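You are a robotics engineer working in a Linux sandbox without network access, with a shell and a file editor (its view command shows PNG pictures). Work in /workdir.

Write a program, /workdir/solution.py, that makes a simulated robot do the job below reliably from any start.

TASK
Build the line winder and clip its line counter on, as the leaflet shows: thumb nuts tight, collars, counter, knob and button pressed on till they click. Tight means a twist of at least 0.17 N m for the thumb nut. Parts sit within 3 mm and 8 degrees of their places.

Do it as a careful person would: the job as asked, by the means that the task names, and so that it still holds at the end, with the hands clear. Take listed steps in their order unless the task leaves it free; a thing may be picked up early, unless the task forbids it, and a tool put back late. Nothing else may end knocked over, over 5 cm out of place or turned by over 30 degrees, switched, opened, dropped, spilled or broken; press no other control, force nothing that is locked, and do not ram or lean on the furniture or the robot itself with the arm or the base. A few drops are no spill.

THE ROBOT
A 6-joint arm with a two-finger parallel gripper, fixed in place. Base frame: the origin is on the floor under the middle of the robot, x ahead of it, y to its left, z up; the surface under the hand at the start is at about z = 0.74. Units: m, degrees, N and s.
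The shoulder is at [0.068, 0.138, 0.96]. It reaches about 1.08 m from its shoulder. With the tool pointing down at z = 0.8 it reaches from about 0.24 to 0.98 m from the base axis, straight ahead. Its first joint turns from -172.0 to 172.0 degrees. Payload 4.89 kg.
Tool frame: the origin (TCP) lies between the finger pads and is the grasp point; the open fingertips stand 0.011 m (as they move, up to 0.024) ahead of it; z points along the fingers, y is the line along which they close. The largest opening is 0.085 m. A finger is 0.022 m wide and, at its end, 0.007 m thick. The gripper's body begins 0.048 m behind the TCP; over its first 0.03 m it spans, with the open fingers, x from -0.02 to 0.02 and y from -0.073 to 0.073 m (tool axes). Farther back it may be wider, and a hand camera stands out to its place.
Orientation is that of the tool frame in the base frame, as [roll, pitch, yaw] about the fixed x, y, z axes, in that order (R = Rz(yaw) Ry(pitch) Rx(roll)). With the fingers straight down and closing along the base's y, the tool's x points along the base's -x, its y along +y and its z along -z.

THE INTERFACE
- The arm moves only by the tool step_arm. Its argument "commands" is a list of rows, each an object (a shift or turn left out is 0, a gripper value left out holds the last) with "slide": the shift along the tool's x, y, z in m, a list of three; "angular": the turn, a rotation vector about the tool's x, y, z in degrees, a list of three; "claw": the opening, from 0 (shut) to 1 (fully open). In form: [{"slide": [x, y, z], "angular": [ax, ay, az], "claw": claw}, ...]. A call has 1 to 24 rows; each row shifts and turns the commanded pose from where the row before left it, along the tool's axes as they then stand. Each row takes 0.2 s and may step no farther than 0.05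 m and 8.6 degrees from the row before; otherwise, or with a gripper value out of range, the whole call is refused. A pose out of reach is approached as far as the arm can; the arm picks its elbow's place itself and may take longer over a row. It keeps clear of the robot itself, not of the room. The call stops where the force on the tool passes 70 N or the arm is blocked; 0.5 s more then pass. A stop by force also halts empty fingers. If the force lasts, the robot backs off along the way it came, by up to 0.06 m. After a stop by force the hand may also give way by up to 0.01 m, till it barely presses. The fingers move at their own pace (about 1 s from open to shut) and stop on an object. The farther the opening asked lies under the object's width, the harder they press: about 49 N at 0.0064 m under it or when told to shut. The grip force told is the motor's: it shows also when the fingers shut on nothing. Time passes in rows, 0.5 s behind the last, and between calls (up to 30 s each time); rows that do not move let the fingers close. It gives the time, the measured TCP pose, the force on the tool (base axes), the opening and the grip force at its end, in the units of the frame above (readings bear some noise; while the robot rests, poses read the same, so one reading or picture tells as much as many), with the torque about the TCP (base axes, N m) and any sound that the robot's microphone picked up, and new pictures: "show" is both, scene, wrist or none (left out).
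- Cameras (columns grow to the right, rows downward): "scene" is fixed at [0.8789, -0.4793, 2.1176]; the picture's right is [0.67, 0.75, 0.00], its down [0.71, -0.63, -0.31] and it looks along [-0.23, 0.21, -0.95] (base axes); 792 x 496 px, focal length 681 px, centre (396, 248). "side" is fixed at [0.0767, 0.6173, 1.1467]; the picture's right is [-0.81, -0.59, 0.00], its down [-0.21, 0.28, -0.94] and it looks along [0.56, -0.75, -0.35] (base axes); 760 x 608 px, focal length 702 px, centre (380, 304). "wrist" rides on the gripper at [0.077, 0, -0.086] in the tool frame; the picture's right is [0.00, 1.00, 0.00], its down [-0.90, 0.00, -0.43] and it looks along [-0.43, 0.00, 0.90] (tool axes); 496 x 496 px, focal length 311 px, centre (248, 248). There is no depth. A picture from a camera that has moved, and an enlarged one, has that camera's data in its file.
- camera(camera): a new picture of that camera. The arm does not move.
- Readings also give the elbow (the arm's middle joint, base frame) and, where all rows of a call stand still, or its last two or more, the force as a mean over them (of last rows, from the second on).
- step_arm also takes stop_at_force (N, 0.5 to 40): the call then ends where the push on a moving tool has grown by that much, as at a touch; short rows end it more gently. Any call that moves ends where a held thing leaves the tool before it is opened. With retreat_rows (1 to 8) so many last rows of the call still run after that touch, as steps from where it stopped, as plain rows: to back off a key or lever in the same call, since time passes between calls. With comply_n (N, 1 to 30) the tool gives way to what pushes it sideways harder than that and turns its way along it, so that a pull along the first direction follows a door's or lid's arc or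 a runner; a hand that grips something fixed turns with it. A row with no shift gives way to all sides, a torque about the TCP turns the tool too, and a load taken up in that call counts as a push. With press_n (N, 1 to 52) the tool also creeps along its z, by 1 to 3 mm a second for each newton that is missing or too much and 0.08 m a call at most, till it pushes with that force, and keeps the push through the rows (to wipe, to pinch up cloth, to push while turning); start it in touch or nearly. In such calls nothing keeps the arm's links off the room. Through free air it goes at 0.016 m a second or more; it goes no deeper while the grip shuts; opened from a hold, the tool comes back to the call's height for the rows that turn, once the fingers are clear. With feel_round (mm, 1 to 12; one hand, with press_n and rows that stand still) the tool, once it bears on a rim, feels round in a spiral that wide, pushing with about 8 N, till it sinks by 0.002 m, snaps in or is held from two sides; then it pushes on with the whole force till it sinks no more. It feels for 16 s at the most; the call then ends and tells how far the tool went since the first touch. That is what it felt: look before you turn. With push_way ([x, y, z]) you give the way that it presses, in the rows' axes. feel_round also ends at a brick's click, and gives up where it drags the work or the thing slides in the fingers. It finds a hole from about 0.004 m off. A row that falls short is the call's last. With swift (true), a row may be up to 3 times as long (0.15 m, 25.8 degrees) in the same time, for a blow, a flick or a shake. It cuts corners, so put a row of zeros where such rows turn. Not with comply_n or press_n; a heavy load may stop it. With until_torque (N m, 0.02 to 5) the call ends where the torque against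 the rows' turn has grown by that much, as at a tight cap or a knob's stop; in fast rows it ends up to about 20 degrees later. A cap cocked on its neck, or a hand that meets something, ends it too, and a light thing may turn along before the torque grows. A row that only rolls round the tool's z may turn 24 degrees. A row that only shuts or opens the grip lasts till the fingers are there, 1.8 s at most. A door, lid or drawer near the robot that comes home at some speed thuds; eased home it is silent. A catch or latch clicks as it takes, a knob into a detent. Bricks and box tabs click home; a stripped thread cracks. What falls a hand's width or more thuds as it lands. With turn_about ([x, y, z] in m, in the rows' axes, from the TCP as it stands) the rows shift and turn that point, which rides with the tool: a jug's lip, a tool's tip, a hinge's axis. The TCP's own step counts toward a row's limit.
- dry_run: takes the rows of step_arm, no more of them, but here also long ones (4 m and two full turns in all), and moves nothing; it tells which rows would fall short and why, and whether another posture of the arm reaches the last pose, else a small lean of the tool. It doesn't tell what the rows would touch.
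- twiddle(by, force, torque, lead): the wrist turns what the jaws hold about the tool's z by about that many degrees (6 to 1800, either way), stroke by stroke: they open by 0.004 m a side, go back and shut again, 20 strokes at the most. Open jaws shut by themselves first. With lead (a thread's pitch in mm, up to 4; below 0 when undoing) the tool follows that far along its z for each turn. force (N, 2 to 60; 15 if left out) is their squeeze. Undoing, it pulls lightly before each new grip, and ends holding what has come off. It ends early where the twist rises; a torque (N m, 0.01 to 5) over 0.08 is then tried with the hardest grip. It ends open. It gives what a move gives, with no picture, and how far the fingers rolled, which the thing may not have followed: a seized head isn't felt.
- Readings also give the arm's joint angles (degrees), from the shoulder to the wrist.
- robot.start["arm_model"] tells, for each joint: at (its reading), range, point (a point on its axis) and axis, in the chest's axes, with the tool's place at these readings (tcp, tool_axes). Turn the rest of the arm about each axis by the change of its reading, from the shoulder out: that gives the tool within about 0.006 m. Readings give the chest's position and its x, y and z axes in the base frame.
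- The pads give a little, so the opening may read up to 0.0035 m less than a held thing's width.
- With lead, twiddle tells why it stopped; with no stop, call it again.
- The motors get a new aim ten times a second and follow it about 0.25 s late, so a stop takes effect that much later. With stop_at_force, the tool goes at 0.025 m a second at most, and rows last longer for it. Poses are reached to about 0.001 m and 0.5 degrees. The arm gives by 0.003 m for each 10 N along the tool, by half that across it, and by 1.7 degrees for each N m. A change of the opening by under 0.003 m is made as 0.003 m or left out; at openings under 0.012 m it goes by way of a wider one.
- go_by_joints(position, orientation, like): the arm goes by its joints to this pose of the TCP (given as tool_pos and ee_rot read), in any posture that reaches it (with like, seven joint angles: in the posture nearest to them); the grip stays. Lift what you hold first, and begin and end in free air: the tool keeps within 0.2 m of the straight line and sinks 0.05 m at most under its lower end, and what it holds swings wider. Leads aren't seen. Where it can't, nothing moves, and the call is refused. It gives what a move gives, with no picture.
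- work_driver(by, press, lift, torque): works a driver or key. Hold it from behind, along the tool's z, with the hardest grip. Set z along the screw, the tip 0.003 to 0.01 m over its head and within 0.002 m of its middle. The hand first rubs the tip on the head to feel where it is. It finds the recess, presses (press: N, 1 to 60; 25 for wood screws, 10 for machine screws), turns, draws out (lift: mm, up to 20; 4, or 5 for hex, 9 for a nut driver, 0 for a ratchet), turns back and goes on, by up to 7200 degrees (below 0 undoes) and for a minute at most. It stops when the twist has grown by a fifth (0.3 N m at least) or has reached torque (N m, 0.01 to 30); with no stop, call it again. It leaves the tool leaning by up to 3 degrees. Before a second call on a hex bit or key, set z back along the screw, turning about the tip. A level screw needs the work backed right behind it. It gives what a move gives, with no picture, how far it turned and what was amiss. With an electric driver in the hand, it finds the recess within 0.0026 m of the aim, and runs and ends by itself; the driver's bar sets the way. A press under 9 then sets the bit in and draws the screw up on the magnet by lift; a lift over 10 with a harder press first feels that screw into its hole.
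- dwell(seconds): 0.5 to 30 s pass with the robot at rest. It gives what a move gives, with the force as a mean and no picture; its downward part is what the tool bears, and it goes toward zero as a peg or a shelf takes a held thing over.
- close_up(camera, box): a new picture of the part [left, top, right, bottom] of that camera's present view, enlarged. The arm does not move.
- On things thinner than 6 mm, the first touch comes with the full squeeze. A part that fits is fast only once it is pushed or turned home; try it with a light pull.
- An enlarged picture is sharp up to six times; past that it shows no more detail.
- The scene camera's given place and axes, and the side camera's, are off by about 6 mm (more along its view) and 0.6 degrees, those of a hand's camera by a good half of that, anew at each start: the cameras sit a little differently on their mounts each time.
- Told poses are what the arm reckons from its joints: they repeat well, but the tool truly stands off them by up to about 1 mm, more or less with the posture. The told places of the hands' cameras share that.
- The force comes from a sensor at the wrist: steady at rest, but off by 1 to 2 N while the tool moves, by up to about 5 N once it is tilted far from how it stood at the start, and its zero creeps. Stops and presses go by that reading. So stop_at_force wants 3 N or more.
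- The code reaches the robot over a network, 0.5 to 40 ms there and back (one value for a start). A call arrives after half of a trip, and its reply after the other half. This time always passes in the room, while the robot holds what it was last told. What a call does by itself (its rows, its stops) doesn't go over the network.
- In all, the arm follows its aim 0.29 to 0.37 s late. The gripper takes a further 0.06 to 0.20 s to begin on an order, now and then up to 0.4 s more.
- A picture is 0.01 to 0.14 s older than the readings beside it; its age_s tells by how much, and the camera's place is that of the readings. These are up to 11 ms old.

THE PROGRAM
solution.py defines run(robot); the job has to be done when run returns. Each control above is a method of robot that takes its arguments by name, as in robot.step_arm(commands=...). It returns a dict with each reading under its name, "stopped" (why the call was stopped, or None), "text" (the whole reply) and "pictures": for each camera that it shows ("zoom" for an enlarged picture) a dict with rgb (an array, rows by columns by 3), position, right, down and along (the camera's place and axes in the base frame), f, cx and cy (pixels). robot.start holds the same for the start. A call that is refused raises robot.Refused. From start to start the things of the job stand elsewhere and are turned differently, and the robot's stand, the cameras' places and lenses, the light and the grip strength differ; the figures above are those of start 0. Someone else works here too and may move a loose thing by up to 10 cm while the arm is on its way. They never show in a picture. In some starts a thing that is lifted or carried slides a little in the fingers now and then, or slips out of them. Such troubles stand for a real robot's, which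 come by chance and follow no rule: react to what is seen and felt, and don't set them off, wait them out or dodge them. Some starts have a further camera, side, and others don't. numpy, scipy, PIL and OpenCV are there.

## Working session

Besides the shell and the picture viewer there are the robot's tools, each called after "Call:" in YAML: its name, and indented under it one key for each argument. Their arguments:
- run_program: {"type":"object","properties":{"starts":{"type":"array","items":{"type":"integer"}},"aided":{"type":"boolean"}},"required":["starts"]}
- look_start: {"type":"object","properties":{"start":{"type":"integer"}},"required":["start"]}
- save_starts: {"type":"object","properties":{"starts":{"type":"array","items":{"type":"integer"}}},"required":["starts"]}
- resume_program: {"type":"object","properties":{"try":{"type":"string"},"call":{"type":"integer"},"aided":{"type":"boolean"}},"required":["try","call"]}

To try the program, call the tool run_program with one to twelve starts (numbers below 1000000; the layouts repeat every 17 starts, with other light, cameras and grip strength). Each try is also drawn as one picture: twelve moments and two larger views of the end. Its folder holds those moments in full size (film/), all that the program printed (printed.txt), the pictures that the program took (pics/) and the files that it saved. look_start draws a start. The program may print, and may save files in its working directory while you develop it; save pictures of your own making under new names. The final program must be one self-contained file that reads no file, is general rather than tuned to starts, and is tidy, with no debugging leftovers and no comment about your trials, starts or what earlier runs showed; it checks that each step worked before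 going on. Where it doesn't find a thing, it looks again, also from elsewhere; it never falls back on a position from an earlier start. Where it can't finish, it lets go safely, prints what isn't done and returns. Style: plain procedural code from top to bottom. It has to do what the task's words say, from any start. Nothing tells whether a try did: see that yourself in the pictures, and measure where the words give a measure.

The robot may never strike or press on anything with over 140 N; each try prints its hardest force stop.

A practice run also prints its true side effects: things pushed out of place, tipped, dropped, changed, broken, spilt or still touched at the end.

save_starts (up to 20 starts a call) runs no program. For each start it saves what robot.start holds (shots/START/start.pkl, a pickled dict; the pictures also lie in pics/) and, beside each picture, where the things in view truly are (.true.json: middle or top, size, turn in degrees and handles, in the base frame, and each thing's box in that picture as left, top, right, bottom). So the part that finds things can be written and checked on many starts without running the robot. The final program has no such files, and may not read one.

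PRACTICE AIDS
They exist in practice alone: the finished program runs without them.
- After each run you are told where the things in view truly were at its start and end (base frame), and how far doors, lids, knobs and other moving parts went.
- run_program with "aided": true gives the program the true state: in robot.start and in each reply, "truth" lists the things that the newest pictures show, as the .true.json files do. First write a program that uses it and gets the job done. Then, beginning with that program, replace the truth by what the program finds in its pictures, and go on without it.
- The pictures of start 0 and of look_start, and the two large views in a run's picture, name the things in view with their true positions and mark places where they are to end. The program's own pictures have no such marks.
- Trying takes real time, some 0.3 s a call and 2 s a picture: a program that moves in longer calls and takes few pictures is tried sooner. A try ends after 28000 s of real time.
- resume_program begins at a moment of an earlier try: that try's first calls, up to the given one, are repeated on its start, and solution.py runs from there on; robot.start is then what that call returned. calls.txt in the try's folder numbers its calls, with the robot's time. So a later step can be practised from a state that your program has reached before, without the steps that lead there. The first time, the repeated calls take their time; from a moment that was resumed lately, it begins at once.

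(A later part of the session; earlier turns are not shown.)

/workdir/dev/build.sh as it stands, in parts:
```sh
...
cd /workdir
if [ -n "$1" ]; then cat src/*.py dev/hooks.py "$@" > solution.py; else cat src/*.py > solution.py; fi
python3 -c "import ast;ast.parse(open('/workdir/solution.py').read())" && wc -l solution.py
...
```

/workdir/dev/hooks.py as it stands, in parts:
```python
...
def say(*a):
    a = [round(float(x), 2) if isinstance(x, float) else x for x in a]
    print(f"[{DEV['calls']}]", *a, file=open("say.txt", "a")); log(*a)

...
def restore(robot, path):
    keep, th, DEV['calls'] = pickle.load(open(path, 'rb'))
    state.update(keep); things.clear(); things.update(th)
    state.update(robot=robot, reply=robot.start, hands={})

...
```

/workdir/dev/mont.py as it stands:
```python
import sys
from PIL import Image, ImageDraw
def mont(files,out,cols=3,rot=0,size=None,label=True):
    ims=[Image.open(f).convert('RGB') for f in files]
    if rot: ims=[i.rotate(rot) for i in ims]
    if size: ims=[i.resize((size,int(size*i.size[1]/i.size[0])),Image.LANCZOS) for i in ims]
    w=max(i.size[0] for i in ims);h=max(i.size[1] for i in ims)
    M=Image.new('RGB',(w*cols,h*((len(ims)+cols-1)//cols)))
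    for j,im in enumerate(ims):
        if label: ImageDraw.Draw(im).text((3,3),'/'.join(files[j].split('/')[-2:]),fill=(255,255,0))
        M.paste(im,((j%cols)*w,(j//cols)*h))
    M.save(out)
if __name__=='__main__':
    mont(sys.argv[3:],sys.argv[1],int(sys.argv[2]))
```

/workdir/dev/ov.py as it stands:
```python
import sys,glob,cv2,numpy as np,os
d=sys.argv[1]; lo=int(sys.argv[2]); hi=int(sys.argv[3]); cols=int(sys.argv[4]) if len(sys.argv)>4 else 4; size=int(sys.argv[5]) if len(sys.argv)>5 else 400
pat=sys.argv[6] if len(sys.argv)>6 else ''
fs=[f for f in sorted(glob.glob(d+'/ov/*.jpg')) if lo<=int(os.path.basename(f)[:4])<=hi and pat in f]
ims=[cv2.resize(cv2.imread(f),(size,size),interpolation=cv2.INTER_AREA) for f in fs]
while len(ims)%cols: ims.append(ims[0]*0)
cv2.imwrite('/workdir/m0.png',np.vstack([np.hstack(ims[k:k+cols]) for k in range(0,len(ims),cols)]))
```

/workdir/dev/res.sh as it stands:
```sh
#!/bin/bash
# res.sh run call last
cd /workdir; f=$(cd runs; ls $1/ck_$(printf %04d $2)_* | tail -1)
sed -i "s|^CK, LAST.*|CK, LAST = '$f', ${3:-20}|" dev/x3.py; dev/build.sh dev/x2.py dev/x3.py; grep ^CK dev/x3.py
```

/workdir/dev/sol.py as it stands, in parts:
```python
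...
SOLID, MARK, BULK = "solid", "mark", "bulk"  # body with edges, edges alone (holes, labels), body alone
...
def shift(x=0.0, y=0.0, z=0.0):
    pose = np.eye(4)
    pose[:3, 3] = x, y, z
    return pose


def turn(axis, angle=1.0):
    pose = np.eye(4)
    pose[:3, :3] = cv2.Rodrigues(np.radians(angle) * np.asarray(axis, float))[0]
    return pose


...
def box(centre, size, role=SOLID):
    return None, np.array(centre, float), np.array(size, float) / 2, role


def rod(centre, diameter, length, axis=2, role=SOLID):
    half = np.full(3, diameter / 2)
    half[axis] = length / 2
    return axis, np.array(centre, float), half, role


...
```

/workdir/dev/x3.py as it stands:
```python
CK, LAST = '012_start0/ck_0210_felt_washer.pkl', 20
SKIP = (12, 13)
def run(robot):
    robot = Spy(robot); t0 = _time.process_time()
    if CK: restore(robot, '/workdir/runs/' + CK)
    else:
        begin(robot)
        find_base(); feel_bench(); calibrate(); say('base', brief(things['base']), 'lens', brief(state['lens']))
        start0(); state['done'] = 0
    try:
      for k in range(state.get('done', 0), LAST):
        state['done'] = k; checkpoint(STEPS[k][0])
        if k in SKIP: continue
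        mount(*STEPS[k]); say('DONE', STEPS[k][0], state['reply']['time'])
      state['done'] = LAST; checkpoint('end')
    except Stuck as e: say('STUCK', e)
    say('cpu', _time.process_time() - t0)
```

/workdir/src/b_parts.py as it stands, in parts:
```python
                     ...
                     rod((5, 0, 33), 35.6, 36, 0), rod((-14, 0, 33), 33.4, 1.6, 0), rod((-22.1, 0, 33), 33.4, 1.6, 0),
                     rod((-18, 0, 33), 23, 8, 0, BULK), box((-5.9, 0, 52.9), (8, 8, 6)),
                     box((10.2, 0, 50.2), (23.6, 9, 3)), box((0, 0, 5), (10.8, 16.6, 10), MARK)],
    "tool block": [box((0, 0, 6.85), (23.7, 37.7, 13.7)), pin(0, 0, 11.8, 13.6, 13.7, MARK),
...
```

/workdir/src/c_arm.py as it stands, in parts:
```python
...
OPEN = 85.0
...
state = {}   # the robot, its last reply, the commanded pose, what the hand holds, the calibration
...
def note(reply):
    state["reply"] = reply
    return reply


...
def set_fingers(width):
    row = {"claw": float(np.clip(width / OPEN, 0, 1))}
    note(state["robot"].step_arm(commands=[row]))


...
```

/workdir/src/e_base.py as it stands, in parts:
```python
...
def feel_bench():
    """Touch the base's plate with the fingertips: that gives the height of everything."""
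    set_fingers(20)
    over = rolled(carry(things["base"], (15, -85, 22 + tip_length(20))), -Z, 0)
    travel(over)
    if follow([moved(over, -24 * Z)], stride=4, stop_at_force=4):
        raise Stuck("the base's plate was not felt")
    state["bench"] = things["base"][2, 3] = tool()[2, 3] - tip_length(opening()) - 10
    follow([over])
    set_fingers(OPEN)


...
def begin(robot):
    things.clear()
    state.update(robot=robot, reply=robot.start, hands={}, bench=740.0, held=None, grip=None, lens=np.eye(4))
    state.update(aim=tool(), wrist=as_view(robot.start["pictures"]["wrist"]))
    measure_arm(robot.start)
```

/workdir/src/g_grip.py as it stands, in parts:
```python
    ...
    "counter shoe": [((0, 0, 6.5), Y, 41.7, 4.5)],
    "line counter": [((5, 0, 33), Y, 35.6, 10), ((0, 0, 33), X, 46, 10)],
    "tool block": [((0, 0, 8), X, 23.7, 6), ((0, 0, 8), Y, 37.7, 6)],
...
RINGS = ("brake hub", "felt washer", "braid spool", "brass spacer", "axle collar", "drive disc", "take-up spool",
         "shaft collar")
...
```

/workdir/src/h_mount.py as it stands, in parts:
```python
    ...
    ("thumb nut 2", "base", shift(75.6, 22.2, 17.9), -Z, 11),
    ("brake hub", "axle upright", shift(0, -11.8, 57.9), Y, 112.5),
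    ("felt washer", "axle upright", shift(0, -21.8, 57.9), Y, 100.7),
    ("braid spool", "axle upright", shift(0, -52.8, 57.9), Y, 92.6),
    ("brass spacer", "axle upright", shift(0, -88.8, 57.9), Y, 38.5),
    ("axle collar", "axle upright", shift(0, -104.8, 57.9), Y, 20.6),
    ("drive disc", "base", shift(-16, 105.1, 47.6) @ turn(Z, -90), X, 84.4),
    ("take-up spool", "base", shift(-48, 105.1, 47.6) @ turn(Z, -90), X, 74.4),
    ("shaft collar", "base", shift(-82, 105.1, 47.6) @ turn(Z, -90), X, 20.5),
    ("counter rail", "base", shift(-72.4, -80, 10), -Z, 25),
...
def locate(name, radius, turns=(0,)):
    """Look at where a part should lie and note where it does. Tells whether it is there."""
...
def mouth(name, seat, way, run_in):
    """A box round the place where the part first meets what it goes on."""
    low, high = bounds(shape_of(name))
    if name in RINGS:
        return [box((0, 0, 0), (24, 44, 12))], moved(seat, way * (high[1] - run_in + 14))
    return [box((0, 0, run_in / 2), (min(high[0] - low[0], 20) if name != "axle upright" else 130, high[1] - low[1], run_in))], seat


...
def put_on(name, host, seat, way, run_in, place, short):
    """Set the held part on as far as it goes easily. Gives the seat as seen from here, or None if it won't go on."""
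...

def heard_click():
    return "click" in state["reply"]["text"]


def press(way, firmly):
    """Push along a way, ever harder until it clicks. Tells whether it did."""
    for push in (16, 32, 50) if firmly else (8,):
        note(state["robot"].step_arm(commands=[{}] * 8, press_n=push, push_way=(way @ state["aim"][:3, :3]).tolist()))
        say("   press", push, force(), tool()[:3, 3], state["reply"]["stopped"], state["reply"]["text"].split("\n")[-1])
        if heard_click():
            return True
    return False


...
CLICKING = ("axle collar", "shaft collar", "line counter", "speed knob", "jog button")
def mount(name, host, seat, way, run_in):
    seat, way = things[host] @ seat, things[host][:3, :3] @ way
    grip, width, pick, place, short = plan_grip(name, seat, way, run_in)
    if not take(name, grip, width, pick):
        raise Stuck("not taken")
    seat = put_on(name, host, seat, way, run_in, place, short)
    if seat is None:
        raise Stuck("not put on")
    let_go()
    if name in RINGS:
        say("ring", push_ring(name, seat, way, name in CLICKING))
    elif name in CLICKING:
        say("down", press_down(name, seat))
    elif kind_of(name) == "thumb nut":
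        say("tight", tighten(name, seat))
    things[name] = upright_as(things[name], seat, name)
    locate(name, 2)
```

Call:
resume_program:
  try: "012_start0"
  call: 210

```text
start 0: the program ran to its end; ended at 768 s after 265 calls; force stops 0; side effects: none; picture: runs/014_start0/film.png
truly, at the start (base frame, m): axle upright middle [0.629, 0.211, 0.777], turned 85.0 degrees; brake hub middle [0.654, -0.496, 0.768], turned 0.0 degrees; felt washer middle [0.654, -0.544, 0.764], turned 0.0 degrees; braid spool middle [0.63, -0.422, 0.79], turned 0.0 degrees; brass spacer middle [0.586, -0.493, 0.756], turned 0.0 degrees; drive disc middle [0.456, 0.135, 0.769], turned -90.0 degrees; empty take-up spool middle [0.486, 0.228, 0.773], turned -90.0 degrees; counter rail middle [0.44, -0.479, 0.752], turned -130.0 degrees; counter shoe middle [0.844, -0.407, 0.751], turned 25.0 degrees; line guide middle [0.562, 0.182, 0.779], turned -90.0 degrees; tool block middle [0.609, 0.11, 0.747], turned -90.0 degrees; axle collar middle [0.586, -0.543, 0.759], turned 0.0 degrees; shaft collar middle [0.508, 0.135, 0.757], turned -90.0 degrees; clip-on line counter middle [0.367, -0.263, 0.758], turned 121.0 degrees; thumb nut middle [0.365, 0.154, 0.747], turned -165.0 degrees; thumb nut middle [0.642, -0.301, 0.747], turned -132.0 degrees
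truly, at the end (base frame, m): axle upright middle [0.592, -0.109, 0.787], turned 174.0 degrees; brake hub middle [0.592, -0.071, 0.807], turned 0.0 degrees; braid spool middle [0.592, -0.112, 0.807], turned 0.0 degrees; brass spacer middle [0.592, -0.148, 0.807], turned 0.0 degrees; drive disc middle [0.555, 0.025, 0.788], turned -90.0 degrees; empty take-up spool middle [0.523, 0.025, 0.787], turned -90.0 degrees; counter rail middle [0.499, -0.161, 0.762], turned -90.0 degrees; counter shoe middle [0.492, -0.16, 0.775], turned -90.0 degrees; line guide middle [0.562, 0.182, 0.779], turned -90.0 degrees; tool block middle [0.609, 0.11, 0.747], turned -90.0 degrees; axle collar middle [0.592, -0.165, 0.808], turned 0.0 degrees; shaft collar middle [0.488, 0.025, 0.788], turned -90.0 degrees; clip-on line counter middle [0.367, -0.262, 0.758], turned 121.0 degrees; thumb nut middle [0.648, -0.058, 0.765], turned 146.0 degrees; thumb nut middle [0.536, -0.058, 0.765], turned -111.0 degrees; thumb nut middle [0.447, -0.079, 0.747], turned 108.0 degrees
```

```bash
cd /workdir; d=$(ls -d runs/* | tail -1); echo $d; grep -v "   turn 0" $d/say.txt | tail -n +18 | cut -c1-190
```

```text
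runs/014_start0
[258] ring (np.float64(3.6115490882629633), False)
[259] locate braid spool fit 0.87 [ 0.05 -0.58 -0.32] [-0.1  0.   0. ]
[259] DONE braid spool 506.6
[264] locate brass spacer fit 0.93 [-0.3   0.26 -0.05] [-0.   -0.    0.03]
[269] gripped brass spacer 19.5 19.7 [0.5 0.1 0.6] 49.2
[272] in hand brass spacer fit 0.97 [-0.86 -0.05  0.49] [0.   0.83 0.  ]
[273] host brass spacer fit 0.98 [0.63 0.44 0.13] [ 0. -0.  0.]
[278] try 0 0 in 4.01 [-34.48  -0.41   0.63] [-0.1   0.08 -0.14] [ 0.6 -0.3 -0.4]
[279]    slid 0.09 [ 0.  -0.5 -0.9]
[285]    slide stop 1.15 [ 0.7 -1.3 -0.2]
[287]    slid 1.35 [ 0.9 -1.1 -0.2]
[289] ring (np.float64(1.3515361992947856), False)
[290] locate brass spacer fit 0.89 [ 0.14 -0.35 -0.  ] [0.   0.   0.62]
[290] DONE brass spacer 541.5
[293] locate axle collar fit 0.86 [-0.6   0.17  0.02] [ 0.   -0.   -0.72]
[297] gripped axle collar 26.2 26.8 [0.5 0.1 0.6] 48.6
[300] in hand axle collar fit 0.85 [0.4  0.02 0.09] [ 0.   -0.12 -0.  ]
[301] host axle collar fit 1.00 [0.85 0.58 0.03] [0.   0.   0.01]
[306] try 0 0 in 3.74 [-16.86  -0.71  -0.26] [0.   0.02 0.21] [ 1.  -0.1 -2.9]
[307]    slide stop 1.96 [-0.6 -0.7  2. ]
[309]    slid 1.96 [ 0.5 -0.8 -0.8]
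[315]    slide stop 2.74 [-0.3 -1.4 -0.4]
[317]    slid 2.64 [ 0.4 -0.7 -0.1]
[318]    press 16 [  0.1 -16.   -2.8] [ 592.2 -182.9  828.4] None chest axes: [[1.0, 0.0, 0.0], [0.0, 1.0, 0.0004], [0.0, -0.0004, 1.0]]
[319]    press 32 [ -4.3 -32.   -1.5] [ 592.4 -182.8  828.8] None chest axes: [[1.0, 0.0, 0.0001], [0.0, 1.0, 0.0008], [-0.0001, -0.0008, 1.0]]
[320]    press 50 [  0.  -49.6  -4.2] [ 592.2 -182.5  829. ] None chest axes: [[1.0, 0.0, -0.0001], [0.0, 1.0, 0.0012], [0.0001, -0.0012, 1.0]]
[322] ring (np.float64(1.9431424625855145), False)
[323] locate axle collar fit 0.89 [-0.86 -2.64 -0.03] [ 0.   -0.   -0.77]
[323] DONE axle collar 581.6
[327] locate drive disc fit 0.81 [-0.44 -0.17  0.06] [0.   0.08 0.04]
[331] gripped drive disc 44.8 45.5 [0.1 0.2 0.4] 47.2
[334] in hand drive disc fit 0.96 [0.17 0.07 0.77] [ 0.   -1.35  0.05]
[335] host drive disc fit 0.82 [-0.75  0.07  0.57] [ 0.02 -0.02 -0.04]
[338] try 0 0 in 4.11 [80.26 -0.06  2.08] [ 0.1  -0.05 -0.08] [-0.2  0.7 -3.1]
[339]    slid -0.71 [ 0.  -1.5 -3.6]
[345]    slide stop 1.31 [-1.6  0.2  0.1]
[347]    slid 1.01 [-1.2 -0.4  0.4]
[349] ring (np.float64(1.0143885186937798), False)
[350] locate drive disc fit 0.84 [-1.33 -0.21  0.02] [0.   0.03 0.03]
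[350] DONE drive disc 616.0
[353] locate take-up spool fit 0.83 [-0.24  0.26 -0.15] [-0.   -0.34  0.11]
[358] gripped take-up spool 21.1 21.9 [-0.1  0.   0.4] 48.8
[361] in hand take-up spool fit 0.84 [-0.06 -0.08 -0.14] [-0.   -0.39  0.07]
[362] host take-up spool fit 0.87 [ 0.2  -0.    0.17] [ 0.   -0.01 -0.  ]
[365] try 0 0 in 4.23 [70.17 -0.12  0.09] [ 0.    0.19 -0.09] [-0.2  0.1 -0.6]
[366]    slide stop 2.27 [0.1 0.3 0.4]
[368]    slide stop 2.27 [-1.4  0.1  0.4]
[370]    slide stop 1.97 [-0.9  0.3  0. ]
[372]    slid 1.97 [-0.4  0.3 -0.5]
[378]    slide stop 2.27 [-0.8 -0.1  0.3]
[380]    slide stop 2.07 [-1.   0.6  0.6]
[382]    slide stop 2.17 [-1.2 -0.2  0.6]
[384]    slide stop 1.97 [-0.3  0.3 -0.3]
[386]    slid 2.07 [-1.1  0.3  0.5]
[388] ring (np.float64(2.071999625054837), False)
[389] locate take-up spool fit 0.83 [-2.31 -0.27 -0.16] [-0.    0.08  0.15]
[389] DONE take-up spool 659.5
[392] locate shaft collar fit 0.86 [-0.51  0.38  0.08] [-0.    0.    0.58]
[395] gripped shaft collar 22.7 22.8 [-0.3  0.6  0.2] 49.1
[398] in hand shaft collar fit 0.96 [ 0.17 -0.07 -0.01] [ 0.  -0.1  0. ]
[399] host shaft collar fit 0.92 [-0.32 -0.11  0.04] [-0.    0.    0.01]
[402] try 0 0 in -0.36 [20.86 -0.18  0.05] [ 0.    0.   -0.02] [ 0.2  0.3 -0.2]
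[406] try 1 0 in -1.06 [21.56 -0.18  1.35] [ 0.    0.   -0.02] [-0.3  0.2 -0.1]
[409] try -1 0 in 4.54 [15.97  0.03 -0.28] [ 0.    0.   -0.12] [ 0.2  0.2 -0.6]
[410]    slid 0.16 [-0.2  0.3 -0.2]
[416]    slide stop 3.6 [-2.5  0.3 -1. ]
[418]    slide stop 3.5 [-1.7 -0.5  1.1]
[420]    slid 3.6 [-1.   0.4 -0.2]
[421]    press 16 [-18.3   0.2   5. ] [469.7  24.5 807.5] None chest axes: [[1.0, 0.0, 0.0005], [0.0, 1.0, 0.0], [-0.0005, 0.0, 1.0]]
[422]    press 32 [-31.4  -0.6   7.7] [470.1  24.5 807.6] None chest axes: [[1.0, 0.0, 0.0009], [0.0, 1.0, 0.0], [-0.0009, 0.0, 1.0]]
[423]    press 50 [-50.7  -1.9  13.1] [471.2  24.8 808.4] None heard: snap
[425] ring (np.float64(1.5015373239132392), False)
[426] locate shaft collar fit 0.78 [-2.62  0.1   0.01] [0.   0.   0.01]
[426] DONE shaft collar 700.9
[431] locate counter rail fit 0.94 [0.09 0.38 0.1 ] [-0.06  0.05  0.32]
[434] gripped counter rail 22.1 21.7 [-0.3 -0.2  0.5] 48.8
[437] in hand counter rail fit 0.94 [0.17 0.22 0.16] [0.01 0.19 0.04]
[438] host counter rail fit 0.99 [-0.16  0.2  -0.01] [-0.   -0.    0.04]
[443] try 0 0 in 4.06 [ -0.2   -0.39 -20.94] [ 0.12 -0.08  0.  ] [ 0.3  0.1 -0.9]
[444]    slid -0.16 [0.4 0.1 0.4]
[447] locate counter rail fit 0.91 [-0.74 -0.2   0.04] [0.02 0.02 0.03]
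[447] DONE counter rail 726.0
[451] locate counter shoe fit 0.97 [ 0.07 -0.18 -0.13] [-0.02 -0.01 -0.12]
[455] gripped counter shoe 41.9 41.7 [-0.2  0.   0. ] 47.1
[459] in hand counter shoe fit 0.92 [-0.11 -0.05 -0.49] [-0.08  0.22  0.23]
[460] host counter shoe fit 0.98 [ 0.12 -0.42  0.18] [0.   0.01 0.05]
[463] try 0 0 in 3.86 [-0.26  0.2  -4.84] [0.03 0.03 0.11] [ 0.4  0.4 -0.2]
[464]    slid 0.24 [-0.3  0.   0. ]
[467] locate counter shoe fit 0.95 [-0.45  0.4  -0.01] [-0.01  0.02 -0.28]
[467] DONE counter shoe 754.7
[470] locate line counter fit 0.87 [-0.76  0.92  0.19] [-0.04 -0.03 -0.1 ]
[473] gripped line counter 48.6 46 [4.1 0.6 0.4] 47.7
[475] STUCK not taken
[475] cpu 9.06
```

```bash
cd /workdir; grep -B1 -h "heard" runs/01[234]*/log.txt | grep -v "^##" | sed 's/| joint angles.*chest axes[^|]*//' | cut -c1-260; python3 dev/ov.py runs/014_start0 296 480 6 300
```

```text
[307] step_arm {'commands': 4, 'stop_at_force': 8}
    time: 562.7 | tool_pos: [0.5924, -0.1649, 0.825] | ee_rot: [179.9, 0.4, 89.8] | force: [0.4, -0.8, -0.9] | ft_torque: [0.03, 0.0, 0.0] | grip_width: 0.0262 | grasp_force: 48.4 | heard: snap | stopped in row 4: the force on the tool changed by as much as wa
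--
[423] step_arm {'commands': 8, 'press_n': 50, 'push_way': [-0.999999998305234, -1.2246069368909128e-16, -4.1167534307650655e-05]}
    time: 699.1 | tool_pos: [0.4712, 0.0248, 0.8084] | ee_rot: [-179.8, -2.6, -180.0] | force: [-50.7, -1.9, 13.1] | mean force: [-47.18, -2.48, 12.74] | ft_torque: [-0.08, 0.58, 0.02] | grip_width: 0.0115 | grasp_force: 0.0 | heard: snap
```

View /workdir/m0.png

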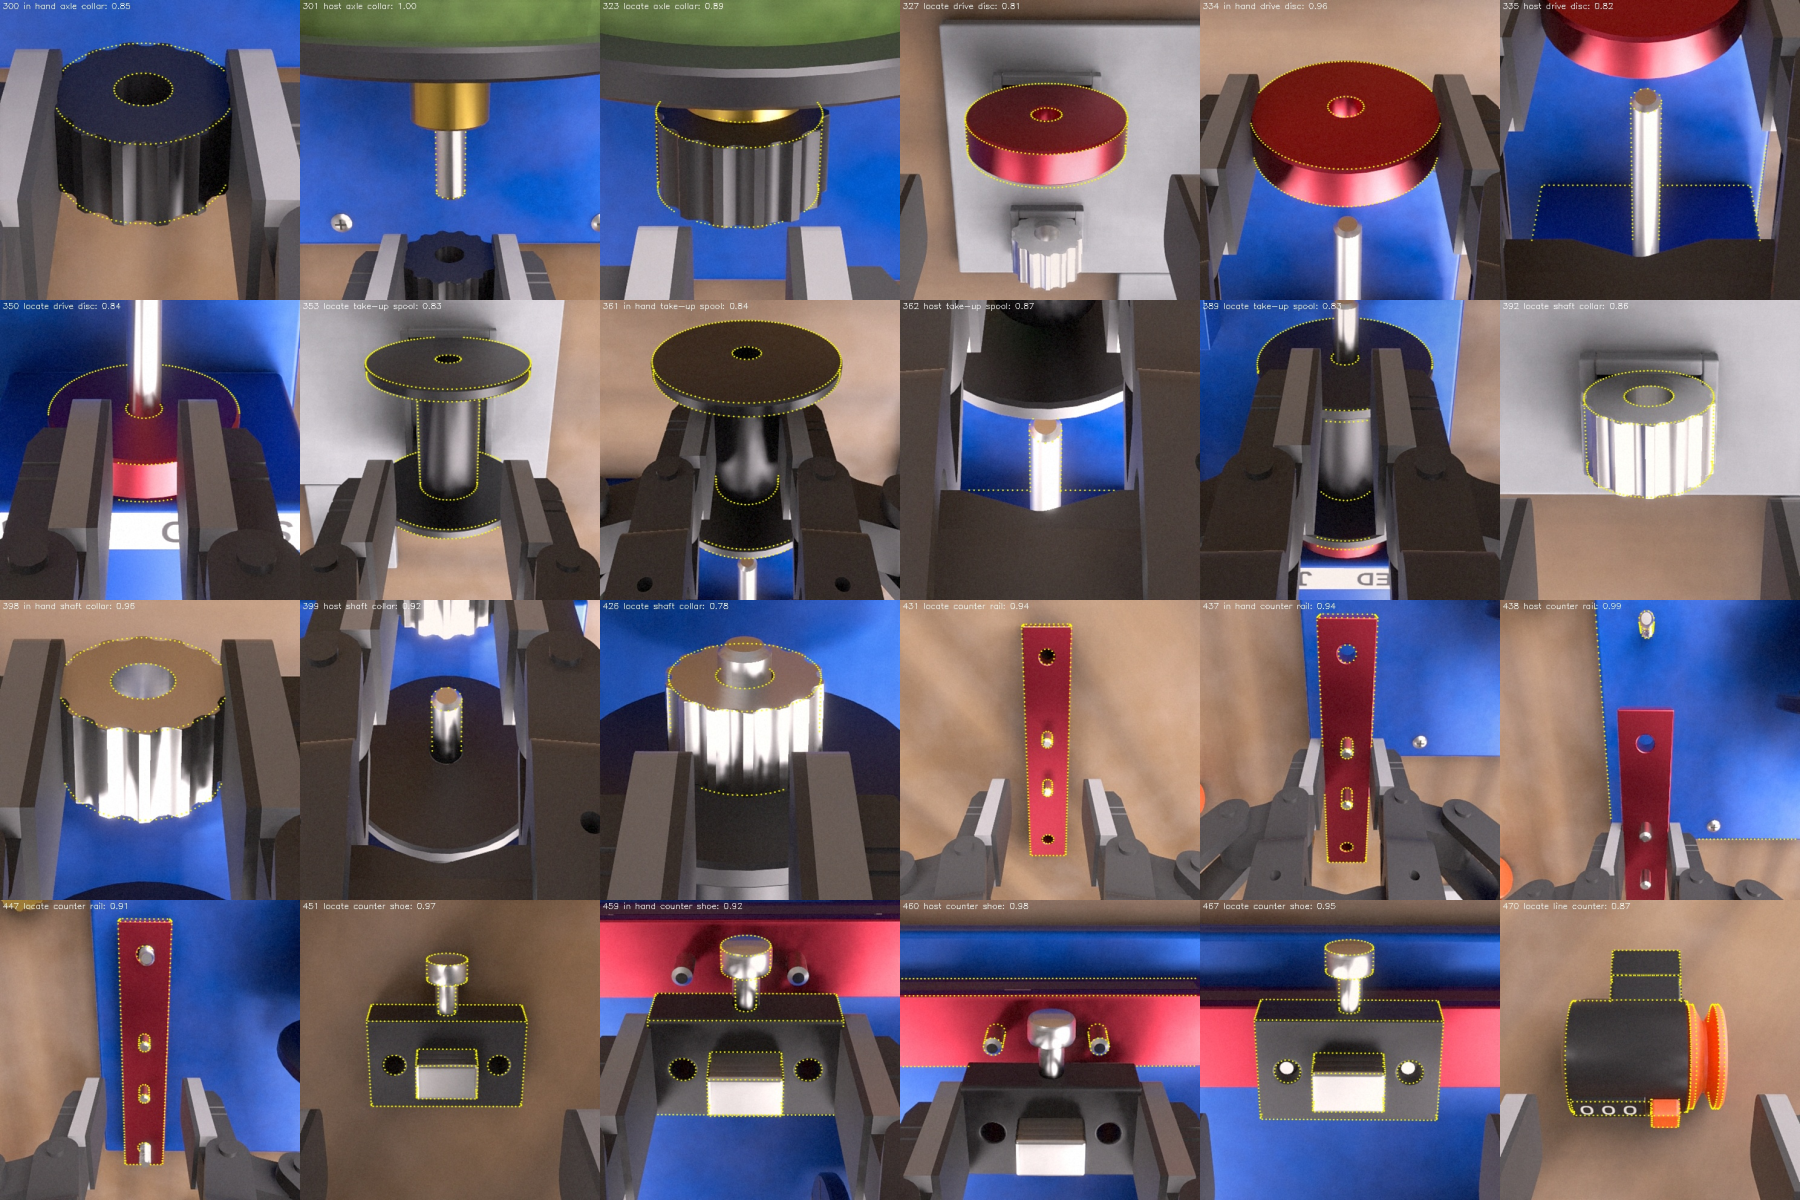

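```bash
cd /workdir; ls runs/004_start0/*.png runs/006_start0/*.png | tr '\n' ' '; python3 dev/mont.py m0.png 4 $(ls runs/004_start0/counter*.png | head -4) $(ls runs/006_start0/knob*.png | head -2) $(ls runs/006_start0/btn*.png | head -1) $(ls runs/006_start0/rail_a*.png | head -1)
```

```text
runs/004_start0/base_180_45_0.png runs/004_start0/base_180_45_full.png runs/004_start0/base_180_90_0.png runs/004_start0/base_180_90_full.png runs/004_start0/base_270_60_0.png runs/004_start0/base_270_60_full.png runs/004_start0/base_90_60_0.png runs/004_start0/base_90_60_full.png runs/004_start0/block_180_45_0.png runs/004_start0/block_180_90_0.png runs/004_start0/block_270_60_0.png runs/004_start0/block_90_60_0.png runs/004_start0/counter_180_45_0.png runs/004_start0/counter_180_90_0.png runs/004_start0/counter_270_60_0.png runs/004_start0/counter_90_60_0.png runs/004_start0/film.png runs/004_start0/nut_180_45_0.png runs/004_start0/nut_180_90_0.png runs/004_start0/nut_270_60_0.png runs/004_start0/nut_90_60_0.png runs/004_start0/rackA_180_45_0.png runs/004_start0/rackA_180_45_1.png runs/004_start0/rackA_180_45_2.png runs/004_start0/rackA_180_45_3.png runs/004_start0/rackA_180_90_0.png runs/004_start0/rackA_180_90_1.png runs/004_start0/rackA_180_90_2.png runs/004_start0/rackA_180_90_3.png runs/004_start0/rackA_270_60_0.png runs/004_start0/rackA_270_60_1.png runs/004_start0/rackA_270_60_2.png runs/004_start0/rackA_270_60_3.png runs/004_start0/rackA_90_60_0.png runs/004_start0/rackA_90_60_1.png runs/004_start0/rackA_90_60_2.png runs/004_start0/rackA_90_60_3.png runs/004_start0/rackB_180_45_0.png runs/004_start0/rackB_180_45_1.png runs/004_start0/rackB_180_90_0.png runs/004_start0/rackB_180_90_1.png runs/004_start0/rackB_270_60_0.png runs/004_start0/rackB_270_60_1.png runs/004_start0/rackB_90_60_0.png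 runs/004_start0/rackB_90_60_1.png runs/004_start0/rail_180_45_0.png runs/004_start0/rail_180_90_0.png runs/004_start0/rail_270_60_0.png runs/004_start0/rail_90_60_0.png runs/004_start0/shoe_180_45_0.png runs/004_start0/shoe_180_90_0.png runs/004_start0/shoe_270_60_0.png runs/004_start0/shoe_90_60_0.png runs/004_start0/up_180_45_0.png runs/004_start0/up_180_90_0.png runs/004_start0/up_270_60_0.png runs/004_start0/up_90_60_0.png runs/006_start0/btn_180_50_0.png runs/006_start0/btn_180_80_0.png runs/006_start0/btn_270_60_0.png runs/006_start0/btn_90_60_0.png runs/006_start0/btn_low_0.png runs/006_start0/btn_low_1.png runs/006_start0/film.png runs/006_start0/knob_180_50_0.png runs/006_start0/knob_180_80_0.png runs/006_start0/knob_270_60_0.png runs/006_start0/knob_90_60_0.png runs/006_start0/motor_180_50_0.png runs/006_start0/motor_180_80_0.png runs/006_start0/motor_270_60_0.png runs/006_start0/motor_90_60_0.png runs/006_start0/n1.png runs/006_start0/n2.png runs/006_start0/n3.png runs/006_start0/nut_low_0.png runs/006_start0/nut_low_1.png runs/006_start0/rail_a_0.png runs/006_start0/rail_b_0.png runs/006_start0/rstud_180_50_0.png runs/006_start0/rstud_180_80_0.png runs/006_start0/rstud_270_60_0.png runs/006_start0/rstud_90_60_0.png runs/006_start0/sock_180_50_0.png runs/006_start0/sock_180_80_0.png runs/006_start0/sock_270_60_0.png runs/006_start0/sock_90_60_0.png runs/006_start0/stud_180_50_0.png runs/006_start0/stud_180_80_0.png runs/006_start0/stud_270_60_0.png runs/006_start0/stud_90_60_0.png 
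```

View /workdir/m0.png

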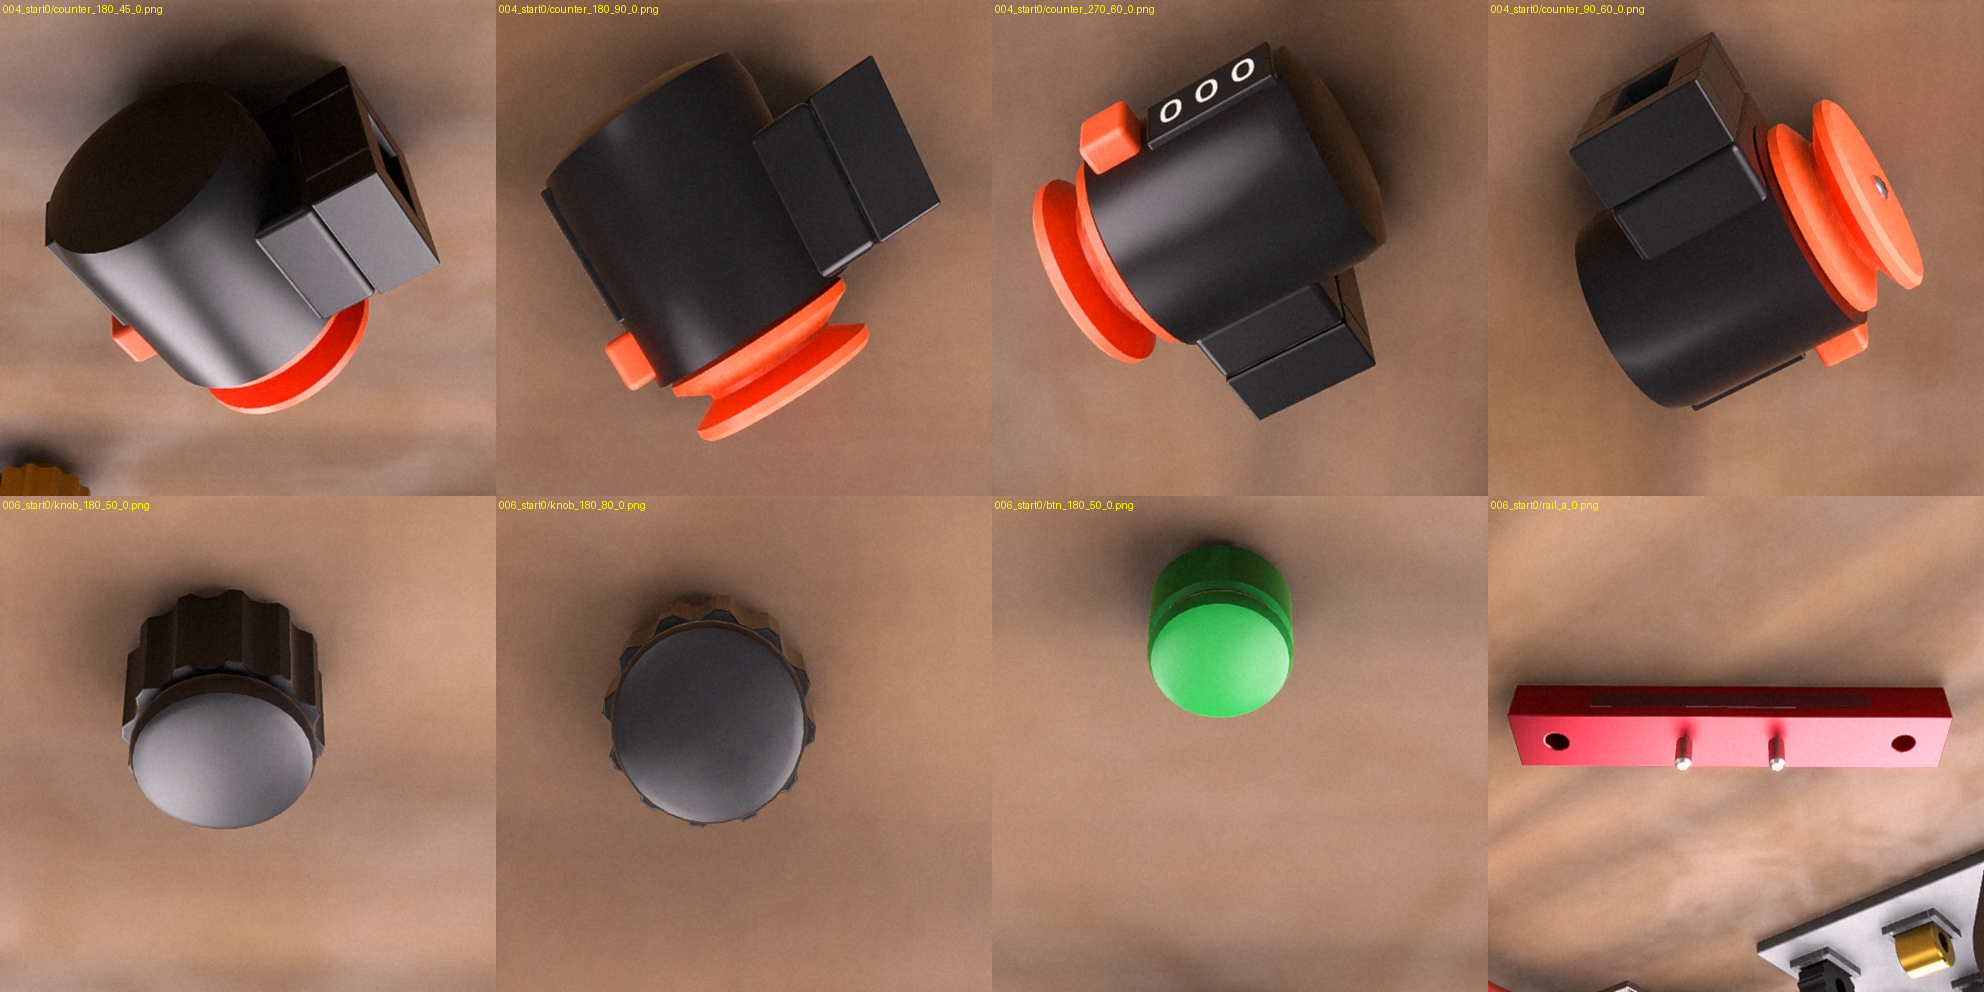

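```bash
cd /workdir; python3 - <<'EOF'
p='src/b_parts.py'; s=open(p).read()
s=s.replace('''rod((-18, 0, 33), 23, 8, 0, BULK), box((-5.9, 0, 52.9), (8, 8, 6)),
                     box((10.2''','''rod((-18, 0, 33), 23, 8, 0, BULK), rod((-24, 0, 33), 5, 3.2, 0, BULK),
                     box((-5.9, 0, 52.9), (8, 8, 6)), box((10.2''')
open(p,'w').write(s)
p='src/g_grip.py'; s=open(p).read()
s=s.replace("((0, 0, 33), X, 46, 10)","((-1.3, 0, 33), X, 48.6, 10)")
open(p,'w').write(s)
p='src/c_arm.py'; s=open(p).read()
s=s.replace('''    state["reply"] = reply
''','''    state["reply"] = reply
    state["snapped"] = state["snapped"] or any(sound in reply["text"] for sound in ("snap", "click"))
''')
open(p,'w').write(s)
p='src/e_base.py'; s=open(p).read()
s=s.replace("lens=np.eye(4))","lens=np.eye(4),\n                 snapped=False)")
open(p,'w').write(s)
p='dev/hooks.py'; s=open(p).read()
s=s.replace("    state.update(keep);","    state['snapped'] = False; state.update(keep);")
open(p,'w').write(s)
p='src/h_mount.py'; s=open(p).read()
for a,b in (("-11.8, 57.9","-12, 57.9"),("-21.8, 57.9","-22, 57.9"),("-52.8, 57.9","-53, 57.9"),("-88.8, 57.9","-89, 57.9"),("-104.8, 57.9), Y, 20.6","-106, 57.9), Y, 19.4"),
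  ("Y, 112.5","Y, 112.3"),("Y, 100.7","Y, 100.5"),("Y, 92.6","Y, 92.4"),("Y, 38.5","Y, 38.3"),
  ("shift(-16, 105.1, 47.6) @ turn(Z, -90), X, 84.4","shift(-17.5, 105.1, 47.6) @ turn(Z, -90), X, 82.9"),("shift(-48, 105.1, 47.6) @ turn(Z, -90), X, 74.4","shift(-49.6, 105.1, 47.6) @ turn(Z, -90), X, 72.8"),
  ("shift(-82, 105.1, 47.6) @ turn(Z, -90), X, 20.5","shift(-84.5, 105.1, 47.6) @ turn(Z, -90), X, 18")):
    assert a in s,a; s=s.replace(a,b)
s=s.replace('''def heard_click():
    return "click" in state["reply"]["text"]


''','').replace("heard_click()",'state["snapped"]').replace("(16, 32, 50)","(18, 35, 52)").replace('''state["reply"]["text"].split("\\n")[-1]''','state["snapped"]')
s=s.replace('''    if name in RINGS:
        say("ring"''','''    if name in RINGS and (short or name in CLICKING):
        say("ring"''').replace('''    seat = put_on(''','''    state["snapped"] = False
    seat = put_on(''').replace('''    locate(name, 2)''','''    set_fingers(OPEN)
    locate(name, 2)''')
open(p,'w').write(s)
EOF
sed -i 's/^SKIP.*/SKIP = (0,1,2,3,4,5,6,7,8,9,10,12,13)/' dev/x3.py; dev/res.sh 008_start0 24
```

```text
1294 solution.py
CK, LAST = '008_start0/ck_0024_cal.pkl', 20
```

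Call:
resume_program:
  try: "008_start0"
  call: 24

```text
start 0: the program ran to its end; ended at 255 s after 165 calls; force stops 0; side effects: none; picture: runs/015_start0/film.png
truly, at the start (base frame, m): axle upright middle [0.629, 0.211, 0.777], turned 85.0 degrees; brake hub middle [0.654, -0.496, 0.768], turned 0.0 degrees; felt washer middle [0.654, -0.544, 0.764], turned 0.0 degrees; braid spool middle [0.63, -0.422, 0.79], turned 0.0 degrees; brass spacer middle [0.586, -0.493, 0.756], turned 0.0 degrees; drive disc middle [0.456, 0.135, 0.769], turned -90.0 degrees; empty take-up spool middle [0.486, 0.228, 0.773], turned -90.0 degrees; counter rail middle [0.44, -0.479, 0.752], turned -130.0 degrees; counter shoe middle [0.844, -0.407, 0.751], turned 25.0 degrees; line guide middle [0.562, 0.182, 0.779], turned -90.0 degrees; tool block middle [0.609, 0.11, 0.747], turned -90.0 degrees; axle collar middle [0.586, -0.543, 0.759], turned 0.0 degrees; shaft collar middle [0.508, 0.135, 0.757], turned -90.0 degrees; clip-on line counter middle [0.367, -0.263, 0.758], turned 121.0 degrees; thumb nut middle [0.365, 0.154, 0.747], turned -165.0 degrees; thumb nut middle [0.642, -0.301, 0.747], turned -132.0 degrees
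truly, at the end (base frame, m): axle upright middle [0.629, 0.211, 0.777], turned 85.0 degrees; brake hub middle [0.654, -0.496, 0.768], turned 0.0 degrees; felt washer middle [0.654, -0.544, 0.764], turned 0.0 degrees; braid spool middle [0.63, -0.422, 0.79], turned 0.0 degrees; brass spacer middle [0.586, -0.493, 0.756], turned 0.0 degrees; drive disc middle [0.456, 0.135, 0.769], turned -90.0 degrees; empty take-up spool middle [0.486, 0.228, 0.773], turned -90.0 degrees; counter rail middle [0.5, -0.161, 0.762], turned -90.0 degrees; counter shoe middle [0.492, -0.161, 0.775], turned -90.0 degrees; line guide middle [0.494, -0.032, 0.783], turned -90.0 degrees; tool block middle [0.632, 0.024, 0.819], turned -90.0 degrees; axle collar middle [0.586, -0.543, 0.759], turned 0.0 degrees; shaft collar middle [0.508, 0.135, 0.757], turned -90.0 degrees; clip-on line counter middle [0.5, -0.161, 0.804], turned -90.0 degrees; thumb nut middle [0.365, 0.154, 0.747], turned -165.0 degrees; thumb nut middle [0.642, -0.301, 0.747], turned -132.0 degrees
```

```bash
cd /workdir; d=$(ls -d runs/* | tail -1); echo $d; grep -v "   turn 0" $d/say.txt | tail -n +16 | cut -c1-190;  python3 dev/ov.py $d 66 480 5 320
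```

```text
runs/015_start0
[67] DONE counter shoe 98.3
[70] locate line counter fit 0.88 [-0.75  0.74  0.2 ] [-0.05 -0.03 -0.06]
[74] gripped line counter 48.6 48.6 [4.3 0.3 0.6] 46.7
[78] in hand line counter fit 0.88 [ 0.58  1.62 -0.2 ] [-0.07 -0.57  0.17]
[79] host line counter fit 0.92 [ 0.35 -0.11 -0.  ] [ 0.02 -0.01  0.07]
[84] try 0 0 in 3.87 [-2.44 -0.11 -5.2 ] [-0.05 -0.15  0.1 ] [ 2.   0.7 -0.2]
[85]    slide stop 1.13 [0.3 0.3 1.1]
[87]    slid 1.03 [2.2 1.  0.5]
[92]    touch 1.32
[93]    press 18 [ 0.7  1.5 17.4] [ 509.8 -161.7  852.5] None False
[94]    press 35 [-0.8  4.8 35.4] [ 510.3 -161.3  851.2] None True
[95] down (np.float64(-0.3842387883387346), True)
[97] locate line counter fit 0.79 [-0.47 -0.29  0.11] [0.01 0.05 0.01]
[97] DONE line counter 141.1
[102] locate tool block fit 1.00 [-0.15  0.44  0.05] [ 0.   -0.    0.12]
[105] gripped tool block 24.0 23.7 [ 0.2 -0.4  0.8] 48.7
[108] in hand tool block fit 0.99 [-0.03 -0.09 -0.02] [-0.02  0.05  0.1 ]
[109] host tool block fit 0.99 [-0.12  0.55  0.14] [ 0.01 -0.01 -0.03]
[112] try 0 0 in 4.46 [-0.44 -0.28 -3.34] [-0.    0.06 -0.11] [ 0.2 -0.1 -0.3]
[113]    slid 0.24 [-0.1  0.2  2.8]
[117] locate tool block fit 1.00 [-0.31 -0.51  0.15] [ 0.02 -0.   -0.09]
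[117] DONE tool block 167.3
[120] locate line guide fit 0.90 [-0.21  0.13  0.  ] [ 0.05 -0.   -0.58]
[123] gripped line guide 8.0 7.9 [-0.2  0.   0.5] 48.8
[126] in hand line guide fit 0.83 [-0.43 -0.19  0.21] [ 0.11 -0.49 -0.03]
[127] host line guide fit 0.86 [-0.76 -0.14  0.17] [0.   0.01 0.11]
[130] try 0 0 in 4.28 [  0.32   0.19 -13.11] [-0.04 -0.01  0.12] [ 1.  -1.3  0.2]
[131]    slid -0.28 [-0.5 -0.1  2.8]
[135] locate line guide fit 0.93 [-0.58  0.29 -0.03] [-0.02  0.    0.17]
[135] DONE line guide 189.5
[140] locate speed knob fit 0.93 [ 0.18  0.26 -0.04] [0.05 0.02 0.01]
[143] gripped speed knob 21.1 21.2 [0.8 0.  0.4] 48.9
[147] in hand speed knob fit 0.82 [ 0.16 -0.2   0.27] [-0.    0.77  0.  ]
[148] host speed knob fit 0.92 [-0.39  0.27  0.19] [0.12 0.   0.19]
[151] try 0 0 in 4.3 [-0.17 -0.48 -4.2 ] [ 0.19  0.08 -0.  ] [-0.3 -0.3  0.5]
[152]    slide stop 1.7 [ 0.1 -0.6  0.8]
[154]    slid 1.9 [ 0.3 -0.1  0.5]
[159]    touch 2.02
[160]    press 18 [-4.5  0.8 16.2] [585.2  43.8 853.5] None True
[161] down (np.float64(0.9176869572582973), True)
[163] locate speed knob fit 0.92 [ 0.21 -0.28 -0.03] [-0.    0.04  0.11]
[163] DONE speed knob 223.1
[168] locate jog button fit 0.94 [-0.3   0.4   0.04] [0.02 0.02 0.  ]
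[171] gripped jog button 16.6 16.3 [ 0.2 -0.3  0.4] 48.7
[174] in hand jog button fit 0.94 [-0.21 -0.07 -0.22] [-0.01  0.79 -0.  ]
[175] host jog button fit 0.93 [-0.21 -0.18 -0.14] [-0.02  0.02 -0.03]
[178] try 0 0 in 3.59 [ 0.02 -0.03 -2.11] [0.16 0.21 0.  ] [-0.3 -0.1  1.2]
[179]    slid 2.01 [-1.4  0.1  7.5]
[184]    touch 2.65
[185]    press 18 [-3.6  0.6 17.8] [586.3   3.9 850.3] None False
[186]    press 35 [-8.2  1.7 35.6] [585.8   4.  849.4] None True
[187] down (np.float64(1.4455656357255293), True)
[189] locate jog button fit 0.95 [0.01 0.47 0.07] [ 0.02  0.03 -0.03]
[189] DONE jog button 255.4
[189] cpu 6.95
```

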